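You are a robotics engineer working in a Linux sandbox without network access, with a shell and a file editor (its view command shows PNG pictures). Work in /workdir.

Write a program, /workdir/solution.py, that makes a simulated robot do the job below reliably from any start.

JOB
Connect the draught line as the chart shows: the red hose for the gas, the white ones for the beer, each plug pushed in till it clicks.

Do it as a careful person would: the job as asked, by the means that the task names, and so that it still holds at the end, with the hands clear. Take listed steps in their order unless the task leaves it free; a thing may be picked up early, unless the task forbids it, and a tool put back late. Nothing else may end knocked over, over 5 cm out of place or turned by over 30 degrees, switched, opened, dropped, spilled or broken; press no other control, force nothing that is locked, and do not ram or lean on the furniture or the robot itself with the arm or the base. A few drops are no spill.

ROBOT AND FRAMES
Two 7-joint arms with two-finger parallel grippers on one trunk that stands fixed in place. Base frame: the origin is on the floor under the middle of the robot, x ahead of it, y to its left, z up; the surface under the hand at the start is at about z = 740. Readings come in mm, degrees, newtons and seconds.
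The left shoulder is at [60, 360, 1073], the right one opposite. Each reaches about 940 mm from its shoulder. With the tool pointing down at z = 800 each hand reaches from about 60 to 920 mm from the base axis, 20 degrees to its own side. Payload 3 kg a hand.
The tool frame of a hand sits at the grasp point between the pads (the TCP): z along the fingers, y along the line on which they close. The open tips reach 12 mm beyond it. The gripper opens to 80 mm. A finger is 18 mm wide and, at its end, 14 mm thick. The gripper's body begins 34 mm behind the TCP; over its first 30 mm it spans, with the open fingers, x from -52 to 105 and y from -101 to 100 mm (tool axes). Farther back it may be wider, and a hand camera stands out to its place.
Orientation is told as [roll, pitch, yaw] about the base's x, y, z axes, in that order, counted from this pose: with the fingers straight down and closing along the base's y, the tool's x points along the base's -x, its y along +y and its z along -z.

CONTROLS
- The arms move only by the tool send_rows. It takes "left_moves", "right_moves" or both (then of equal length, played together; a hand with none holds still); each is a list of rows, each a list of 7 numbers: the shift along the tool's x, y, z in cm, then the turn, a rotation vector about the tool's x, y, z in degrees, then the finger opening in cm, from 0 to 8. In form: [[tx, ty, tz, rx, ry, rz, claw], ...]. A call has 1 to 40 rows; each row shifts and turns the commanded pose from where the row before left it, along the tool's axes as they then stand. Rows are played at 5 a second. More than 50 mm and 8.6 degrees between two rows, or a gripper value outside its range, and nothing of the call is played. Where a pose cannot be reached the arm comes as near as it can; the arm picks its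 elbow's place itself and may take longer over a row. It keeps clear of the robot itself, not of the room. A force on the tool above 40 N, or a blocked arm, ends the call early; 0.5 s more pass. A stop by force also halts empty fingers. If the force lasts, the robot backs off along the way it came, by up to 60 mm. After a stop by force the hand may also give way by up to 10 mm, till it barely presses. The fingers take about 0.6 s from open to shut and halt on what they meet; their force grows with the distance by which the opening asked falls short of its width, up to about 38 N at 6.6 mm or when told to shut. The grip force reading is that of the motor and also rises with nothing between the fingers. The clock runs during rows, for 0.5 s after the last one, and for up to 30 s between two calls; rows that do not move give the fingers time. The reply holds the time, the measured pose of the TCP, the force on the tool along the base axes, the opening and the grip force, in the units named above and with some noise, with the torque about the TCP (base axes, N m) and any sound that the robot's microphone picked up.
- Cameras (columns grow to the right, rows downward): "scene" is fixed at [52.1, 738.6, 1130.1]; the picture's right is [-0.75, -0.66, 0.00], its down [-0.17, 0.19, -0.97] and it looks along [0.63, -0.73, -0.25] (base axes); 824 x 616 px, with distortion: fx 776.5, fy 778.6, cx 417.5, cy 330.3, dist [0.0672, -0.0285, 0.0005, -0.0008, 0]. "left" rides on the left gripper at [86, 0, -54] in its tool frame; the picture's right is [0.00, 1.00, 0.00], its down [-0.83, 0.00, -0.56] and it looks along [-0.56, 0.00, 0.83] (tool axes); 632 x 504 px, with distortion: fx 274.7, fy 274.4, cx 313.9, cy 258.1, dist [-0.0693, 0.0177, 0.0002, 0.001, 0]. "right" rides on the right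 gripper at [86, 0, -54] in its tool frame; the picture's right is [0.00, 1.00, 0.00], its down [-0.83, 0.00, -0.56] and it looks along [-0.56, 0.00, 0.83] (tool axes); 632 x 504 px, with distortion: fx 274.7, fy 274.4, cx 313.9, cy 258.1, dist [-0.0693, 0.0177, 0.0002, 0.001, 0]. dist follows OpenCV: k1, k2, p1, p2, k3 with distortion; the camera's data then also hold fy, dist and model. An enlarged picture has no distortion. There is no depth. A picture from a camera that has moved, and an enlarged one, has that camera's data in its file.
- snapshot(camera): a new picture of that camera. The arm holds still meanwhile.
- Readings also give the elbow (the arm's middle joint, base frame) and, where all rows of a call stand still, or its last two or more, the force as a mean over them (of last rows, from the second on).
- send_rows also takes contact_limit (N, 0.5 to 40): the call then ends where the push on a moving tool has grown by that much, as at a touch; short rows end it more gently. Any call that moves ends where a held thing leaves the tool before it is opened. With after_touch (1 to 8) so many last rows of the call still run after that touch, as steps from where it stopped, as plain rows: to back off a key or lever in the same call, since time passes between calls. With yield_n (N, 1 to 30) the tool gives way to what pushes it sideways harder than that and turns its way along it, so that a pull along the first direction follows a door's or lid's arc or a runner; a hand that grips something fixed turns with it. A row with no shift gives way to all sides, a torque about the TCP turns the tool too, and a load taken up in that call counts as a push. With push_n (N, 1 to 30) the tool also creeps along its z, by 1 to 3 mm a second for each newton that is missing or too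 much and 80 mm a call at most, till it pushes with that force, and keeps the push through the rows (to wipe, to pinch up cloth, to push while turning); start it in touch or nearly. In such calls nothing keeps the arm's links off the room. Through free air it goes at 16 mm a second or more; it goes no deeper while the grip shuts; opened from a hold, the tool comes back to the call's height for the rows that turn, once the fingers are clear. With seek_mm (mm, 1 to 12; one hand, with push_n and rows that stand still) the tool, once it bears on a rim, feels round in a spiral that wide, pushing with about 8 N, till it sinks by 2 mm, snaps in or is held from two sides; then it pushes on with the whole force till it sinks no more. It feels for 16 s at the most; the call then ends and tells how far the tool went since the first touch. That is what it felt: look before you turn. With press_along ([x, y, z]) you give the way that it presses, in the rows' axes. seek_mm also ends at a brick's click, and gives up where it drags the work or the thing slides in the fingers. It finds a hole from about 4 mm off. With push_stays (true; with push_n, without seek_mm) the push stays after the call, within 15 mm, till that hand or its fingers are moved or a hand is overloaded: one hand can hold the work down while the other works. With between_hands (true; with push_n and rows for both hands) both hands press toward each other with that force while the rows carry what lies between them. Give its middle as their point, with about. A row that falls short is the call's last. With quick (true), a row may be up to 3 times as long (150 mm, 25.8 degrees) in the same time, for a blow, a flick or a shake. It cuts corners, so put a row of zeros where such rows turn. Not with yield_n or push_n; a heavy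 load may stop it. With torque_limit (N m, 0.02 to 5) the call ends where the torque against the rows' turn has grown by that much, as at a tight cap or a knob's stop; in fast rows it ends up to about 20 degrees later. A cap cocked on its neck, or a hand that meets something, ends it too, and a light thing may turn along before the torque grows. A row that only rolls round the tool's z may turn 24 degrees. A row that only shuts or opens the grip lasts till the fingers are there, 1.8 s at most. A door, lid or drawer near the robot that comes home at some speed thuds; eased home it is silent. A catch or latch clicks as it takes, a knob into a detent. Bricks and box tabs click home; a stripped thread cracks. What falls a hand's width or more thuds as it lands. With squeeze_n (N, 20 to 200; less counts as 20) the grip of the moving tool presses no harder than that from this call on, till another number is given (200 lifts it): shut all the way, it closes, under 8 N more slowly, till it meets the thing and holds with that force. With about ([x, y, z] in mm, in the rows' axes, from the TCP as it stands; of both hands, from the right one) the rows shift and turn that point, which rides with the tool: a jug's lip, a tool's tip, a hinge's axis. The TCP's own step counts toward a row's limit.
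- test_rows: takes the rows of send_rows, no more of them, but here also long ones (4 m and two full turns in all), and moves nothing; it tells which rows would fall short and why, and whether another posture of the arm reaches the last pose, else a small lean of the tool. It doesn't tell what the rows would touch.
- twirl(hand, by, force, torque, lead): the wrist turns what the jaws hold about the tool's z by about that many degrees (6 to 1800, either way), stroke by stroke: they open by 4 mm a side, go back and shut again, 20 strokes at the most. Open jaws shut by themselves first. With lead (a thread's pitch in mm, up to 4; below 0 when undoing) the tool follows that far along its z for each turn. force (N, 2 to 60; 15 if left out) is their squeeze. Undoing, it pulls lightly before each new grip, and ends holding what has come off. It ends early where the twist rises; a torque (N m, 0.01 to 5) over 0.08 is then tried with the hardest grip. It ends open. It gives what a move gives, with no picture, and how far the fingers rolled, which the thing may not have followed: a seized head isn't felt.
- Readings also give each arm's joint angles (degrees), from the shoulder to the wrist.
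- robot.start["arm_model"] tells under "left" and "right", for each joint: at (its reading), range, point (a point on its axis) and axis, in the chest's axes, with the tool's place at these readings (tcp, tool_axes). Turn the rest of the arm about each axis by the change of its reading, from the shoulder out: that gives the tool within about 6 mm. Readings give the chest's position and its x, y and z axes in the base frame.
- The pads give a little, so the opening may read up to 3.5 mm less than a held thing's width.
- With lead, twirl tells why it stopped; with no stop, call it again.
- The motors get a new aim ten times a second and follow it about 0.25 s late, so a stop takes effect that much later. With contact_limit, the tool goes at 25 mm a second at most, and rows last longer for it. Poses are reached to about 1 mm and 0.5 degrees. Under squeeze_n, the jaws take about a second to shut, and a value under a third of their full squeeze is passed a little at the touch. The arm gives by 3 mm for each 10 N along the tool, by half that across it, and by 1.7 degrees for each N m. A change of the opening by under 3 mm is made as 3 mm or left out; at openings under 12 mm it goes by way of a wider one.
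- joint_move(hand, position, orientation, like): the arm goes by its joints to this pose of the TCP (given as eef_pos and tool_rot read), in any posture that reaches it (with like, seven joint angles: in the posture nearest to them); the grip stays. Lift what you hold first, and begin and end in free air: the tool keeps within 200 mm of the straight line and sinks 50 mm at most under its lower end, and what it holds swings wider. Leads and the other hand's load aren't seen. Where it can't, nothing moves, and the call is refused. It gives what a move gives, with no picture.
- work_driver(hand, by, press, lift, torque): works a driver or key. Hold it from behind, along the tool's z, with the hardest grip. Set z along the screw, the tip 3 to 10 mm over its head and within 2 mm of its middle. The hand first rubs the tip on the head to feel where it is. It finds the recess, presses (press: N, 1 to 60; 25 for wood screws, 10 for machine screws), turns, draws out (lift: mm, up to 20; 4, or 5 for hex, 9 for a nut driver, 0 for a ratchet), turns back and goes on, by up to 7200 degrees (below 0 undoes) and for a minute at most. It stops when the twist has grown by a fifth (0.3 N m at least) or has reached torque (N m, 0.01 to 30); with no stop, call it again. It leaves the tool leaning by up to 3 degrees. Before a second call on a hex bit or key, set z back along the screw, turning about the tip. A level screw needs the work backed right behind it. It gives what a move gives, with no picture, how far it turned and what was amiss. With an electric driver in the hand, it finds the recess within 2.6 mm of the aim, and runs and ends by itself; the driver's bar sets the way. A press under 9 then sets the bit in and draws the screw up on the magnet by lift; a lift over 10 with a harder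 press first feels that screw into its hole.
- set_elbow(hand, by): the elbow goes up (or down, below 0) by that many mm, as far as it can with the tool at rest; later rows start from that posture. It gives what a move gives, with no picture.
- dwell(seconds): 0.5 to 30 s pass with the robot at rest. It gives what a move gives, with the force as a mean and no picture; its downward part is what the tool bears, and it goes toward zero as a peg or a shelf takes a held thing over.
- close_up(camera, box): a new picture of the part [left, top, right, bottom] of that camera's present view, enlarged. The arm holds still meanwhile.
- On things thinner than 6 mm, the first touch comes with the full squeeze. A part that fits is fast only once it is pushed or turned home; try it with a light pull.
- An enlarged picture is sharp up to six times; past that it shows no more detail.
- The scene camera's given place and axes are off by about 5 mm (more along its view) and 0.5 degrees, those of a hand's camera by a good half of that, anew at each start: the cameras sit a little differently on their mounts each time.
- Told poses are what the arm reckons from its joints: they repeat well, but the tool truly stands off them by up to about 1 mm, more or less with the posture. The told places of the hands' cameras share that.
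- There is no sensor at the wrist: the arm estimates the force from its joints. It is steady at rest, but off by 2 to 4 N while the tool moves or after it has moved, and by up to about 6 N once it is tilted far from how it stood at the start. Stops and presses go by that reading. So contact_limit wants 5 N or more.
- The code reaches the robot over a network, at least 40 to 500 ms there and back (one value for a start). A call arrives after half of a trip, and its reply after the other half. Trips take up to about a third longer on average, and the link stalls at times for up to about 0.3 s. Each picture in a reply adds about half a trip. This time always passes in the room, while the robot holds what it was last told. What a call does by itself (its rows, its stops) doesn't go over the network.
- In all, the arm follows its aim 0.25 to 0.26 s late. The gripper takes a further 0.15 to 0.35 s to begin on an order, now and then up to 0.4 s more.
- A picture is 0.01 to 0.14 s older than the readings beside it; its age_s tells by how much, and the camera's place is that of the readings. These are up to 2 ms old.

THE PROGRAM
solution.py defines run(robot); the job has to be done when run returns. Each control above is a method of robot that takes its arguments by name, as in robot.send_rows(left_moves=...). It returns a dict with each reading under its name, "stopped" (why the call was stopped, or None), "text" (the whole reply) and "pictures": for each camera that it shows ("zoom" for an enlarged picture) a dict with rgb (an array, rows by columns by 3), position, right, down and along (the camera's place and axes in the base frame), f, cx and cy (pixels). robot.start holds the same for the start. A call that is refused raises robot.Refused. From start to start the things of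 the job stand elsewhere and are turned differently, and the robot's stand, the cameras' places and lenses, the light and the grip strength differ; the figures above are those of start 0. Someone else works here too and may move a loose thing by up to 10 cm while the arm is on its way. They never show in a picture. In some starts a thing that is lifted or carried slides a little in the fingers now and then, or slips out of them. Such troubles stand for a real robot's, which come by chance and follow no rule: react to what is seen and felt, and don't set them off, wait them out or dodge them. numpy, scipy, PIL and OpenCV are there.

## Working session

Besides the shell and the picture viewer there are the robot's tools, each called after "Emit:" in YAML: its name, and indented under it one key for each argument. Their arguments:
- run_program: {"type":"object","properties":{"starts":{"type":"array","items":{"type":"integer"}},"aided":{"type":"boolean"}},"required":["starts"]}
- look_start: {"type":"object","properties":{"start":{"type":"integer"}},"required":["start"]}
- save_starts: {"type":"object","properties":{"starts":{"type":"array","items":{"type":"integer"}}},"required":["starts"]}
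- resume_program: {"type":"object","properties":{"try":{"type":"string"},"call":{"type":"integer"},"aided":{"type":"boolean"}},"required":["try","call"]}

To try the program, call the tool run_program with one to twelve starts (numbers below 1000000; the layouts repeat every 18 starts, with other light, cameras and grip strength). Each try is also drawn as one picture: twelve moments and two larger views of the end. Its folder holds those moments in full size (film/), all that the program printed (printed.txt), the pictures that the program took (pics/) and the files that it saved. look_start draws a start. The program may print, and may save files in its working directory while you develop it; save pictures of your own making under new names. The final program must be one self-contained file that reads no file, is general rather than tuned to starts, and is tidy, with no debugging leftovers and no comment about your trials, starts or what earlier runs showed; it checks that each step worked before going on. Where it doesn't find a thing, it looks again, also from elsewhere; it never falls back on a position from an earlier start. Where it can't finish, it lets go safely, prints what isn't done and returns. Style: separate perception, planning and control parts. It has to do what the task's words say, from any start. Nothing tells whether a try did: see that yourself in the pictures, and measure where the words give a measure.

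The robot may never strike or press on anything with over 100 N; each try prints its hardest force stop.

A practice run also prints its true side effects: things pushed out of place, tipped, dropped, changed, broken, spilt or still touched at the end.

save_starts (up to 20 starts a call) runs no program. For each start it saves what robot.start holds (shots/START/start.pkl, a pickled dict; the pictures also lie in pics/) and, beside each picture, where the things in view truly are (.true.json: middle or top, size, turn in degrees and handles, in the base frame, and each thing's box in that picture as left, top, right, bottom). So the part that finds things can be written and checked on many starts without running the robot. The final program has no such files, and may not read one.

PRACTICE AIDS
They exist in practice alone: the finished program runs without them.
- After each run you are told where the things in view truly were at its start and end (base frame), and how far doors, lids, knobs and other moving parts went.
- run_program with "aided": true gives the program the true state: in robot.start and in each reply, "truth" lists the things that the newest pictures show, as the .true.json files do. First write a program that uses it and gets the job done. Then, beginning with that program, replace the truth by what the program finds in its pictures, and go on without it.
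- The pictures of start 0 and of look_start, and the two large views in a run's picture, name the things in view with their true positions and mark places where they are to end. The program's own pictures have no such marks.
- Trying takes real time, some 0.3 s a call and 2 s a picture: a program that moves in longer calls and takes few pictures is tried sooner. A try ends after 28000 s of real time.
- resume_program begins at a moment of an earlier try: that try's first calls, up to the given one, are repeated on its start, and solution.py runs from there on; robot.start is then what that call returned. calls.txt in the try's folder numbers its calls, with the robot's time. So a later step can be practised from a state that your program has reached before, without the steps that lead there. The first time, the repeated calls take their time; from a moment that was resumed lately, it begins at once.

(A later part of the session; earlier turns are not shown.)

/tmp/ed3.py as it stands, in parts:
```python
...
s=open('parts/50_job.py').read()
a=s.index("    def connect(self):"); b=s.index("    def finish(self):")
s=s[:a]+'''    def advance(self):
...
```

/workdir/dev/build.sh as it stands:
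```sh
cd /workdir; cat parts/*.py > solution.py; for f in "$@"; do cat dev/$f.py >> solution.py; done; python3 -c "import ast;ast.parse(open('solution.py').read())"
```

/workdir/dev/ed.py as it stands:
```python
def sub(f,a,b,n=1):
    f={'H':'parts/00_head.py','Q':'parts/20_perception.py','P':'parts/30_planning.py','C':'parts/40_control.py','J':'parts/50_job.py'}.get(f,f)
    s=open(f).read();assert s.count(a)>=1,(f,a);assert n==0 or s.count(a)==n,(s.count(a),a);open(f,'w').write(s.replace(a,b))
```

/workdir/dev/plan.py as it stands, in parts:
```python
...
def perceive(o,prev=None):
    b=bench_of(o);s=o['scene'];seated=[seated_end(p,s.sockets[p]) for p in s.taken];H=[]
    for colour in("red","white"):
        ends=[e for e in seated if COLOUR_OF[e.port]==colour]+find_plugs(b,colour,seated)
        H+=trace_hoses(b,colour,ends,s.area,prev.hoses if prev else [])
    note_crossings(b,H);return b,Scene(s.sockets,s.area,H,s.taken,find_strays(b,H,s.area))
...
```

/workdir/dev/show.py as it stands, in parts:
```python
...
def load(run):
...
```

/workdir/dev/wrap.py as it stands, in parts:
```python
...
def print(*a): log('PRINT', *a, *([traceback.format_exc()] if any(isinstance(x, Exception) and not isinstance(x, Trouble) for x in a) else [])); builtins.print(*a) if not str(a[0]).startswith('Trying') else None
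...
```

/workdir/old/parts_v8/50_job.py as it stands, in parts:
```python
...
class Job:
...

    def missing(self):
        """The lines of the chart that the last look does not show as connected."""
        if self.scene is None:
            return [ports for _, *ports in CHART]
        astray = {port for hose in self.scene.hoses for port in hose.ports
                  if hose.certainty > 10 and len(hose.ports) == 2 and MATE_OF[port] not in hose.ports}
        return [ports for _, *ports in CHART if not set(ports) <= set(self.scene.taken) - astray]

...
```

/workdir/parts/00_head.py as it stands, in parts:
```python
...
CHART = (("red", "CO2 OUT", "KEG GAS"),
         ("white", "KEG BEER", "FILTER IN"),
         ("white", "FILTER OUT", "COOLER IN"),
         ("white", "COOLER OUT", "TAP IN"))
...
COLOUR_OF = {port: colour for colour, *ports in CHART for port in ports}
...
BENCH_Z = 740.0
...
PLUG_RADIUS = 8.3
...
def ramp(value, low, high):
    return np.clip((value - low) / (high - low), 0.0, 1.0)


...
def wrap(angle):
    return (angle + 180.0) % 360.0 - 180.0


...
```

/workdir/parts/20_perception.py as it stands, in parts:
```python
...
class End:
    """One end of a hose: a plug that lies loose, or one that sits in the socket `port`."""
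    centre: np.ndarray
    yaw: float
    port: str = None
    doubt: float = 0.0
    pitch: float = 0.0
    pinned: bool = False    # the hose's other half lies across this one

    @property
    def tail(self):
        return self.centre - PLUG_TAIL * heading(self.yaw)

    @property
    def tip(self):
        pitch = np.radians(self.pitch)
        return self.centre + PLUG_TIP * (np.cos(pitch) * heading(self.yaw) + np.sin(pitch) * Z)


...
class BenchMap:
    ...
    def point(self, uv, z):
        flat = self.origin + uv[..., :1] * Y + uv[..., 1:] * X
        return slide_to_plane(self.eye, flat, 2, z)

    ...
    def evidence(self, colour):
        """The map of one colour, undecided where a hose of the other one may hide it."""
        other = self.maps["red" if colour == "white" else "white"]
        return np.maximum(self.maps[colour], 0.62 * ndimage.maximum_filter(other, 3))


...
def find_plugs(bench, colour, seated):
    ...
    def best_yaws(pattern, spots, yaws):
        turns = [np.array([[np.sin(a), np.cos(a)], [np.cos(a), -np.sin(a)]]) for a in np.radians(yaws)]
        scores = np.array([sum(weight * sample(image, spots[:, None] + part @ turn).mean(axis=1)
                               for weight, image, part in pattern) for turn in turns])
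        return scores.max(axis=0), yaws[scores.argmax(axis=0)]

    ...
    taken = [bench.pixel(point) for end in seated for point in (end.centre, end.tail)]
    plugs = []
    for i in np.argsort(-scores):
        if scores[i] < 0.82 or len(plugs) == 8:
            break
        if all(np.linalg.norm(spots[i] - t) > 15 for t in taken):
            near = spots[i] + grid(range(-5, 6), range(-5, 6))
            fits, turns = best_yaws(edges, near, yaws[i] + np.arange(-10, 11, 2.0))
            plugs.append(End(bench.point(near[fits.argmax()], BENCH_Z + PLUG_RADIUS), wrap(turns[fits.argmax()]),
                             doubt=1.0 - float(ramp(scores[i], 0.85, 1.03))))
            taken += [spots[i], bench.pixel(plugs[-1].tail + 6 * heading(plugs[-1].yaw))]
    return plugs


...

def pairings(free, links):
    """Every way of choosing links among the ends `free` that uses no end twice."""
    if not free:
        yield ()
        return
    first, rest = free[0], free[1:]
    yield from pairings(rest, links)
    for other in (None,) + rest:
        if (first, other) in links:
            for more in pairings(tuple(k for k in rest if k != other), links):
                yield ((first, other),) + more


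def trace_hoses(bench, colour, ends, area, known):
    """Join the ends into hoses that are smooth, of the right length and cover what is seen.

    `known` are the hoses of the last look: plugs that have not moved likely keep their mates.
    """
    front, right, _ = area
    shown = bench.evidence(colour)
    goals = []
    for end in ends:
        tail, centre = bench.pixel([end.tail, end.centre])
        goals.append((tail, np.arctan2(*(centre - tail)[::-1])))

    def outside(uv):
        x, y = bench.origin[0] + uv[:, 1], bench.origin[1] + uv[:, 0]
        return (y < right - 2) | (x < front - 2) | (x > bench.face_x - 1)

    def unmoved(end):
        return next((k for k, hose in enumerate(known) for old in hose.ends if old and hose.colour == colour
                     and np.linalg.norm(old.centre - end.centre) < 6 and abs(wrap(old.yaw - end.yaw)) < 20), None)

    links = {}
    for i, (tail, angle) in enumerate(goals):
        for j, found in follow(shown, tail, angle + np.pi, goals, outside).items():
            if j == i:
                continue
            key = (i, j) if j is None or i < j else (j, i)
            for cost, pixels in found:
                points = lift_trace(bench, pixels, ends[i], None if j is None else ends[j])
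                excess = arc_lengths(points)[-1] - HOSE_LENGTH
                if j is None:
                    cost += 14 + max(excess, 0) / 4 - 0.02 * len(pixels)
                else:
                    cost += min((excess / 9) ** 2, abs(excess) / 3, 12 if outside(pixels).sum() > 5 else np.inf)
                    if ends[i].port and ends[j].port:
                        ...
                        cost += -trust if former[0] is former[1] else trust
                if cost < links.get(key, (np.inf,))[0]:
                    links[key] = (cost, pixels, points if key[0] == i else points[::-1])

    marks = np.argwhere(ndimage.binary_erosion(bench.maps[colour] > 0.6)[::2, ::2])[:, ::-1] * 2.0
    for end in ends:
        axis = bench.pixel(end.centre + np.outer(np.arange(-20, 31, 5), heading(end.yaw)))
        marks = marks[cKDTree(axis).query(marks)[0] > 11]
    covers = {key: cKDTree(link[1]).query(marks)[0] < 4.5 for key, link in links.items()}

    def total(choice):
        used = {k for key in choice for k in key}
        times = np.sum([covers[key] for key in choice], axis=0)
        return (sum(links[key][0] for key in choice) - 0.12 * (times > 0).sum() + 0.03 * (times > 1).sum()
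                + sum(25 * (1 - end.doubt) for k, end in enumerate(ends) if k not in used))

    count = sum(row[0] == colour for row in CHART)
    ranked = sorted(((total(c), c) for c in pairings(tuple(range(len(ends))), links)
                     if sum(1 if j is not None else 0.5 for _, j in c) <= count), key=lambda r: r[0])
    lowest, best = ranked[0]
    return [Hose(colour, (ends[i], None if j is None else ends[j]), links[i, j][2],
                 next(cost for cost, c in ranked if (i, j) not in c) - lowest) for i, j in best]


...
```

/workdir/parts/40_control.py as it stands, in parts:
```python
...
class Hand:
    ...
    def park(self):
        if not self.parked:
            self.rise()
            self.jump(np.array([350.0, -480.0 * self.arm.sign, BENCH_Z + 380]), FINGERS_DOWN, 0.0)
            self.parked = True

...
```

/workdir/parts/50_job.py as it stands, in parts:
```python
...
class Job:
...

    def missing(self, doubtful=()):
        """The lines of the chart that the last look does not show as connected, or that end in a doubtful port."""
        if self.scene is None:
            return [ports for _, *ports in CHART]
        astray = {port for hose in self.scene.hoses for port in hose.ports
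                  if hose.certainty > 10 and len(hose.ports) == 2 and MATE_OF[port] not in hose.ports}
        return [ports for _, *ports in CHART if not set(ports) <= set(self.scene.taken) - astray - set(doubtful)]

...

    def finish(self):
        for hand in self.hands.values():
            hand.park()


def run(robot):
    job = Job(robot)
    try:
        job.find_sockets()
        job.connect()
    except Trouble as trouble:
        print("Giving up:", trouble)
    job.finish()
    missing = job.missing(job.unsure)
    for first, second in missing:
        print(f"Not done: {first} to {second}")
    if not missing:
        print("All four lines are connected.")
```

```bash
cd /workdir && export OMP_NUM_THREADS=1 && python3 - <<'E'
exec(open('/workdir/dev/ed.py').read())
sub('Q','''    pinned: bool = False    # the hose's other half lies across this one
''','''    pinned: bool = False    # the hose's other half lies across this one
    two_way: bool = False   # its stem touches a hose, so that it may as well point the other way
''')
sub('Q','''            plugs.append(End(bench.point(near[fits.argmax()], BENCH_Z + PLUG_RADIUS), wrap(turns[fits.argmax()]),
                             doubt=1.0 - float(ramp(scores[i], 0.85, 1.03))))
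''','''            spot, yaw = near[fits.argmax()], turns[fits.argmax()]
            forward, backward = (best_yaws(shape, spot[None], yaw + np.array([turn]))[0][0] for turn in (0, 180))
            plugs.append(End(bench.point(spot, BENCH_Z + PLUG_RADIUS), wrap(yaw + 180 * (backward > forward)),
                             doubt=1.0 - float(ramp(scores[i], 0.85, 1.03)), two_way=abs(forward - backward) < 0.12))
''')
sub('Q','''def pairings(free, links):
    """Every way of choosing links among the ends `free` that uses no end twice."""
    if not free:
        yield ()
        return
    first, rest = free[0], free[1:]
    yield from pairings(rest, links)
    for other in (None,) + rest:
        if (first, other) in links:
            for more in pairings(tuple(k for k in rest if k != other), links):
                yield ((first, other),) + more


def trace_hoses(bench, colour, ends, area, known):
    """Join the ends into hoses that are smooth, of the right length and cover what is seen.
''','''def pairings(joins, most):
    """Every choice among `joins`, {link: its plugs}, that uses no plug twice and at most so many in all."""
    yield ()
    joins = list(joins.items())
    for k, (link, plugs) in enumerate(joins):
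        if len(plugs) <= most:
            for more in pairings({other: its for other, its in joins[k + 1:] if not its & plugs}, most - len(plugs)):
                yield (link,) + more


def trace_hoses(bench, colour, plugs, area, known):
    """Join the plugs into hoses that are smooth, of the right length and cover what is seen.
''')
sub('Q','''    shown = bench.evidence(colour)
    goals = []
''','''    shown = bench.evidence(colour)
    two_way = [k for k, plug in enumerate(plugs) if plug.two_way]
    ends = plugs + [replace(plugs[k], yaw=wrap(plugs[k].yaw + 180)) for k in two_way]
    plug_of = list(range(len(plugs))) + two_way
    goals = []
''')
sub('Q','''            if j == i:
                continue
''','''            if j is not None and plug_of[j] == plug_of[i]:
                continue
''')
sub('Q','''    covers = {key: cKDTree(link[1]).query(marks)[0] < 4.5 for key, link in links.items()}

    def total(choice):
        used = {k for key in choice for k in key}
        times = np.sum([covers[key] for key in choice], axis=0)
        return (sum(links[key][0] for key in choice) - 0.12 * (times > 0).sum() + 0.03 * (times > 1).sum()
                + sum(25 * (1 - end.doubt) for k, end in enumerate(ends) if k not in used))

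    count = sum(row[0] == colour for row in CHART)
    ranked = sorted(((total(c), c) for c in pairings(tuple(range(len(ends))), links)
                     if sum(1 if j is not None else 0.5 for _, j in c) <= count), key=lambda r: r[0])
''','''    covers = {key: cKDTree(link[1]).query(marks)[0] < 4.5 for key, link in links.items()}
    joins = {key: {plug_of[k] for k in key if k is not None} for key in links}

    def total(choice):
        used = {k for key in choice for k in joins[key]}
        turned = sum(k is not None and k >= len(plugs) for key in choice for k in key)
        times = np.sum([covers[key] for key in choice], axis=0)
        return (sum(links[key][0] for key in choice) - 0.12 * (times > 0).sum() + 0.03 * (times > 1).sum()
                + 2 * turned + sum(25 * (1 - plug.doubt) for k, plug in enumerate(plugs) if k not in used))

    most = list(COLOUR_OF.values()).count(colour)
    ranked = sorted(((total(choice), choice) for choice in pairings(joins, most)), key=lambda r: r[0])
''')
E
sh dev/build.sh && python3 dev/plan.py 040_start98:4 040_start98:8 040_start98:9 033_start100:5 029_start76:3 033_start92:11 033_start98:18 033_start101:15 029_start82:19
```

```text
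040_start98:4 beneath [[], [], [3], [1]] strays 0 ('insert', 1, 25.0, 25.0, np.float64(1.6)) 3s
040_start98:8 beneath [[], [2], [3], [1]] strays 0 ('pull', 1, 0.0, 20.0, np.float64(12.4)) 3s
040_start98:9 beneath [[], [2], [3], [1]] strays 0 ('pull', 1, 0.0, 20.0, np.float64(12.0)) 4s
033_start100:5 beneath [[], [], [], [0, 0, 1, 1]] strays 0 ('insert', 2, 25.0, 25.0, np.float64(7.3)) 1s
029_start76:3 beneath [[], [], [], [1, 1]] strays 0 ('pull', 3, 0.0, 25.0, np.float64(8.7)) 12s
033_start92:11 beneath [[], [], [], [1]] strays 0 ('pull', 3, 0.0, 20.0, np.float64(9.4)) 8s
033_start98:18 beneath [[], [3], [], [1], [3, 3]] strays 0 ('pull', 4, 0.0, 20.0, np.float64(3.0)) 3s
033_start101:15 beneath [[], [2], [], [1, 1]] strays 0 ('pull', 3, 0.0, 20.0, np.float64(14.1)) 5s
029_start82:19 beneath [[], [2], [], []] strays 0 ('pull', 2, 0.0, 20.0, np.float64(0.6)) 6s
```

View /workdir/view/m.png

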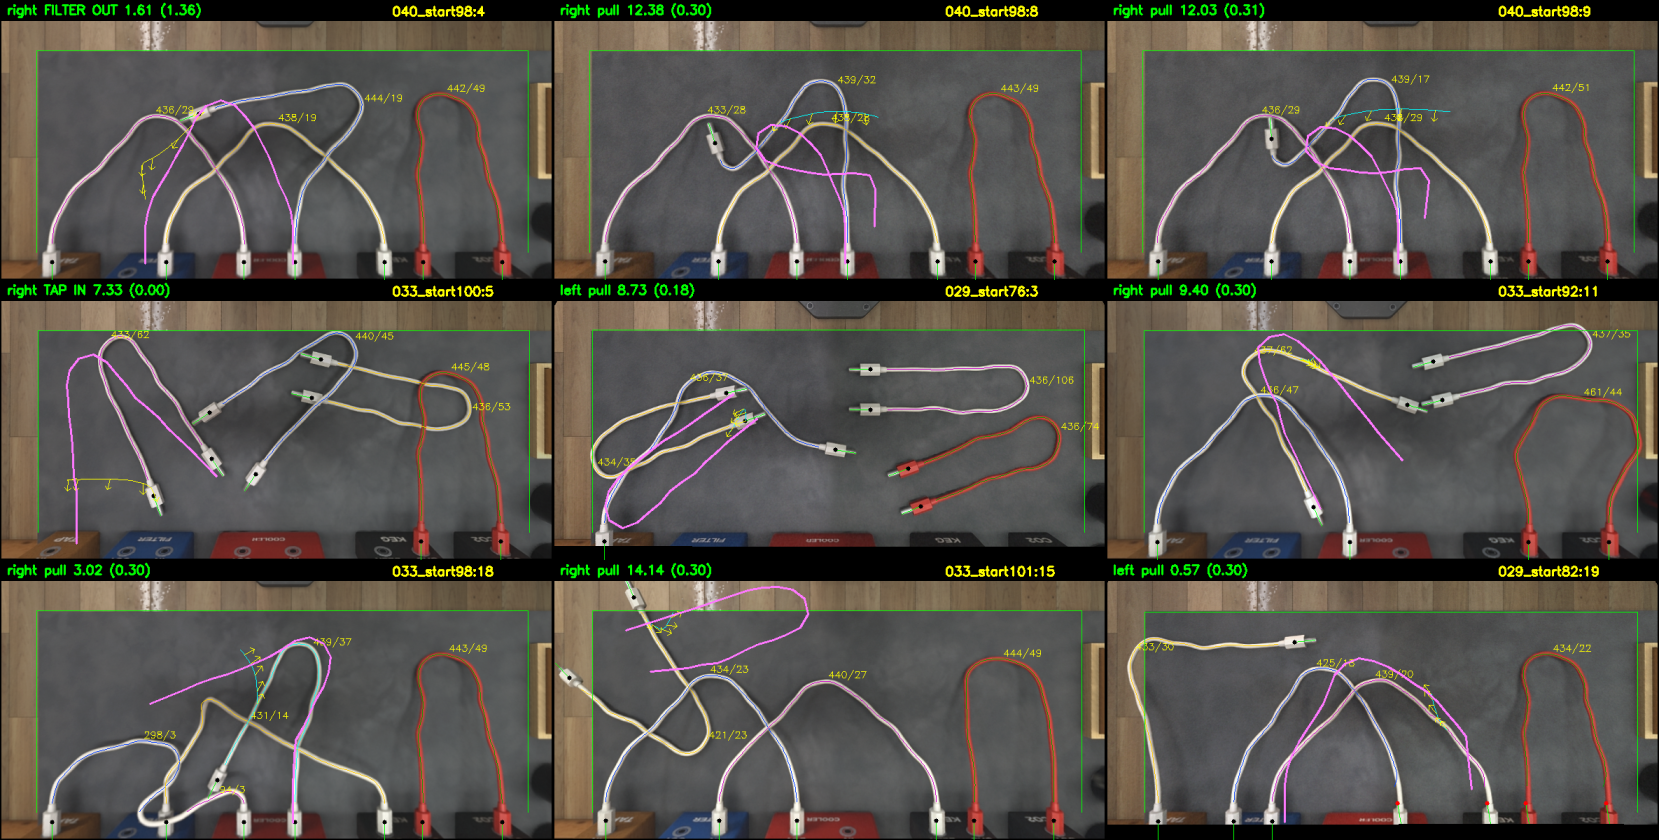

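```bash
cd /workdir && export OMP_NUM_THREADS=1 && cat > dev/t29.py <<'E'
# compare today's perception with the recorded one
__name__='x';exec(open('/workdir/dev/plan.py').read())
import glob
def sig(s): return sorted((h.colour,sorted((int(round(e.centre[0]/8)),int(round(e.centre[1]/8)),int(round(e.yaw/45))%8) for e in h.ends if e)) for h in s.hoses)
def same(a,b):
    def m(e,f): return (e is None and f is None) or (e and f and np.linalg.norm(e.centre-f.centre)<4 and abs(wrap(e.yaw-f.yaw))<20)
    return len(a.hoses)==len(b.hoses) and all(any(m(h.ends[0],g.ends[0]) and m(h.ends[1],g.ends[1]) or m(h.ends[0],g.ends[1]) and m(h.ends[1],g.ends[0]) for g in b.hoses) for h in a.hoses)
n=0;T=[]
for pat in sys.argv[1:]:
  for run in sorted(glob.glob('runs/'+pat)):
    try: st,O=load(run)
    except Exception as e: continue
    for k,o in enumerate(O):
        t=time.time();b,sc=perceive(o,O[k-1]['scene'] if k else None);T.append(time.time()-t);n+=1
        if not same(sc,o['scene']) or len(sc.strays)>10: print(run[5:]+':%d'%k,'same' if same(sc,o['scene']) else 'DIFF',len(o['scene'].strays),'->',len(sc.strays),flush=True)
print(n,np.percentile(T,[50,95,100]))
E
(python3 dev/t29.py '033_*' '04[01]_*' > /tmp/a.txt 2>&1 &) ; timeout 570 python3 dev/t29.py '029_*' > /tmp/b.txt 2>&1; cat /tmp/a.txt /tmp/b.txt
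```

```text
033_start100:4 DIFF 47 -> 0
033_start100:5 DIFF 0 -> 0
033_start100:6 DIFF 0 -> 0
033_start100:7 DIFF 47 -> 0
033_start100:8 DIFF 228 -> 0
033_start101:13 DIFF 0 -> 0
033_start101:15 DIFF 0 -> 0
033_start101:16 DIFF 195 -> 0
033_start101:17 DIFF 193 -> 0
033_start101:18 DIFF 187 -> 0
033_start101:19 DIFF 215 -> 23
033_start101:20 DIFF 216 -> 29
033_start101:21 DIFF 195 -> 0
033_start101:22 DIFF 195 -> 0
033_start101:23 DIFF 182 -> 0
033_start101:24 DIFF 219 -> 21
033_start101:25 DIFF 217 -> 30
033_start90:10 same 12 -> 12
033_start92:11 DIFF 1 -> 0
033_start93:0 same 32 -> 32
033_start97:10 DIFF 15 -> 0
033_start98:18 DIFF 159 -> 0
033_start98:19 DIFF 4 -> 0
033_start98:20 DIFF 173 -> 0
033_start98:22 DIFF 3 -> 0
033_start99:14 DIFF 125 -> 0
033_start99:15 DIFF 126 -> 0
040_start98:4 DIFF 141 -> 0
040_start98:8 DIFF 26 -> 0
029_start73:2 same 66 -> 66
029_start74:5 DIFF 13 -> 0
029_start76:3 DIFF 97 -> 0
029_start83:12 DIFF 84 -> 0
029_start86:10 DIFF 6 -> 0
029_start86:11 DIFF 3 -> 0
029_start86:12 DIFF 5 -> 0
029_start88:15 DIFF 0 -> 0
209 [2.2 3.5 4.7]
```

```bash
cd /workdir && export OMP_NUM_THREADS=1 && sleep 60; tail -3 /tmp/a.txt; python3 dev/plan.py 033_start100:6 033_start101:13 029_start88:15 029_start73:2 033_start93:0 033_start90:10 029_start83:12 033_start99:14 033_start100:8
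```

```text
040_start98:8 DIFF 26 -> 0
040_start98:9 DIFF 25 -> 0
206 [2.3 3.9 7.1]
033_start100:6 beneath [[], [], [], [0, 0, 1, 1]] strays 0 ('insert', 2, 30.0, 25.0, np.float64(7.3)) 1s
033_start101:13 beneath [[], [2], [], [1, 1]] strays 0 ('pull', 3, 0.0, 20.0, np.float64(16.9)) 5s
029_start88:15 beneath [[3, 3], [], [1], []] strays 0 ('insert', 3, 25.0, 25.0, np.float64(0.6)) 1s
029_start73:2 beneath [[], [], [], []] strays 66 ('insert', 1, 30.0, 25.0, np.float64(0.2)) 0s
033_start93:0 beneath [[2, 2, 2], [], [], []] strays 32 ('hoist', 2, 25.0, 25.0, np.float64(10.9)) 8s
033_start90:10 beneath [[], [2], [], [0, 0]] strays 12 ('insert', 3, 25.0, 25.0, np.float64(0.3)) 1s
029_start83:12 beneath [[], [2, 3], [], [1]] strays 0 ('hoist', 3, 0.0, 25.0, np.float64(18.3)) 10s
033_start99:14 beneath [[], [2], [], [0, 0]] strays 0 ('insert', 3, 25.0, 25.0, np.float64(10.1)) 8s
033_start100:8 beneath [[], [], [], [0, 0]] strays 0 ('insert', 1, 25.0, 25.0, np.float64(1.5)) 0s
```

View /workdir/view/m.png

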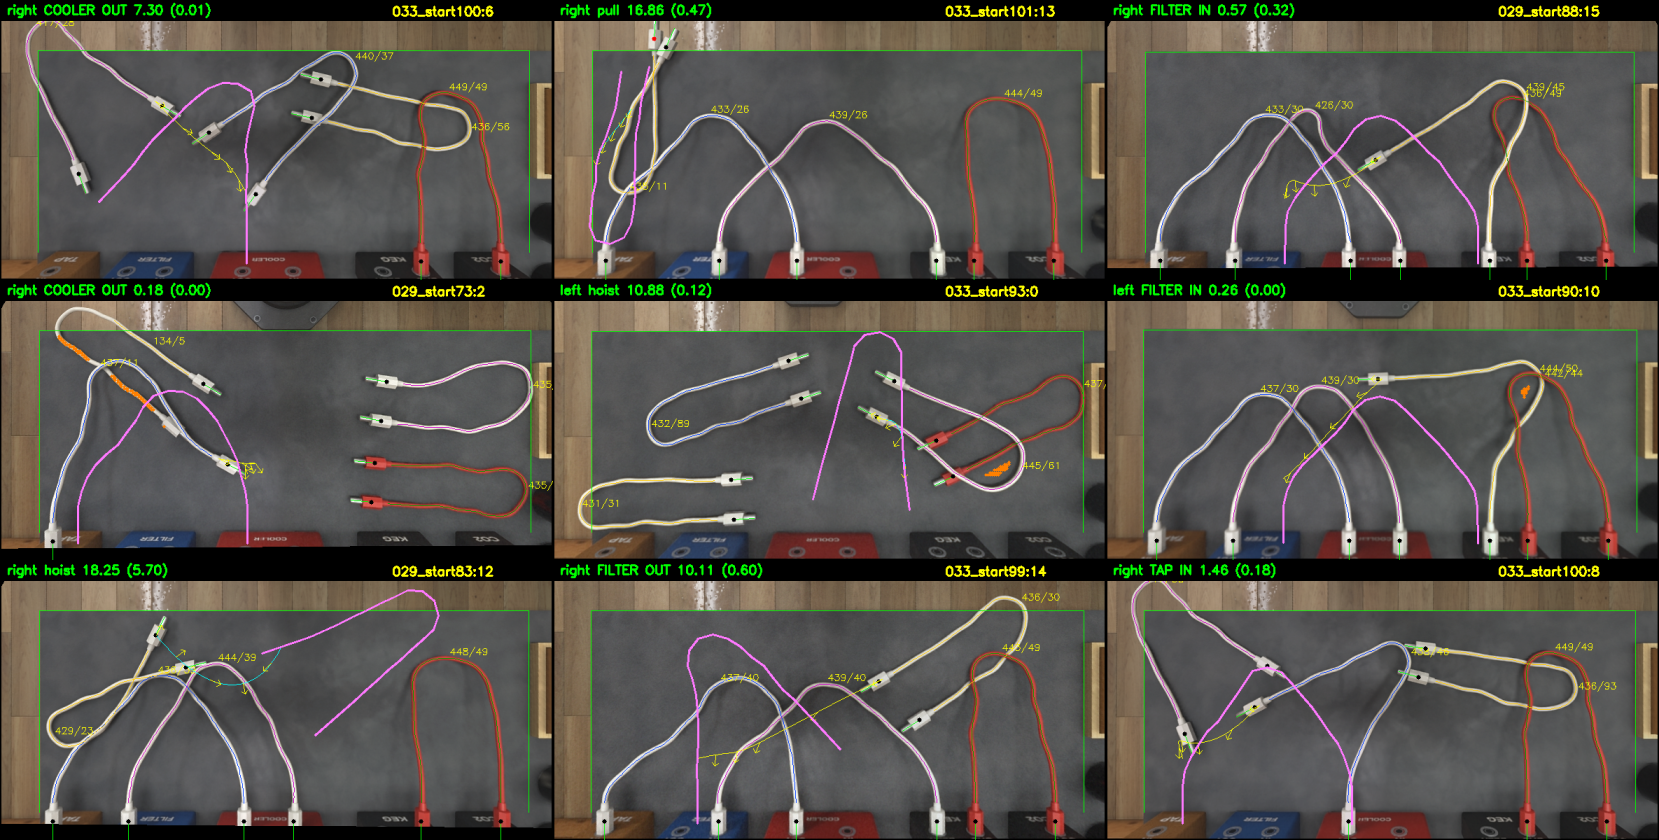

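```bash
cd /workdir && export OMP_NUM_THREADS=1 && python3 - <<'E'
exec(open('/workdir/dev/ed.py').read())
sub('J','''    def missing(self, doubtful=()):
        """The lines of the chart that the last look does not show as connected, or that end in a doubtful port."""''','''    def missing(self):
        """The lines of the chart that the last look does not show as connected."""''')
sub('J',' - astray - set(doubtful)]',' - astray]')
sub('J','''    def finish(self):
        for hand in self.hands.values():
            hand.park()
''','''    def finish(self):
        for hand in self.hands.values():
            try:
                hand.park()
            except self.setbacks as trouble:
                print("A hand is not parked:", trouble)

    def report(self):
        missing = self.missing()
        for _, *ports in CHART:
            if ports in missing:
                print("Not done: {} to {}".format(*ports))
            elif self.unsure & set(ports):
                print("Connected, but a plug may not be all the way home: {} to {}".format(*ports))
        if not missing:
            print("All four lines are connected.")
''')
sub('J','''    job.finish()
    missing = job.missing(job.unsure)
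    for first, second in missing:
        print(f"Not done: {first} to {second}")
    if not missing:
        print("All four lines are connected.")''','''    job.finish()
    job.report()''')
E
tail -30 parts/50_job.py; sh dev/build.sh wrap; cp -r parts old/parts_v10
```

```text
            if not self.viewpoints:
                return

    def finish(self):
        for hand in self.hands.values():
            try:
                hand.park()
            except self.setbacks as trouble:
                print("A hand is not parked:", trouble)

    def report(self):
        missing = self.missing()
        for _, *ports in CHART:
            if ports in missing:
                print("Not done: {} to {}".format(*ports))
            elif self.unsure & set(ports):
                print("Connected, but a plug may not be all the way home: {} to {}".format(*ports))
        if not missing:
            print("All four lines are connected.")


def run(robot):
    job = Job(robot)
    try:
        job.find_sockets()
        job.connect()
    except Trouble as trouble:
        print("Giving up:", trouble)
    job.finish()
    job.report()
```

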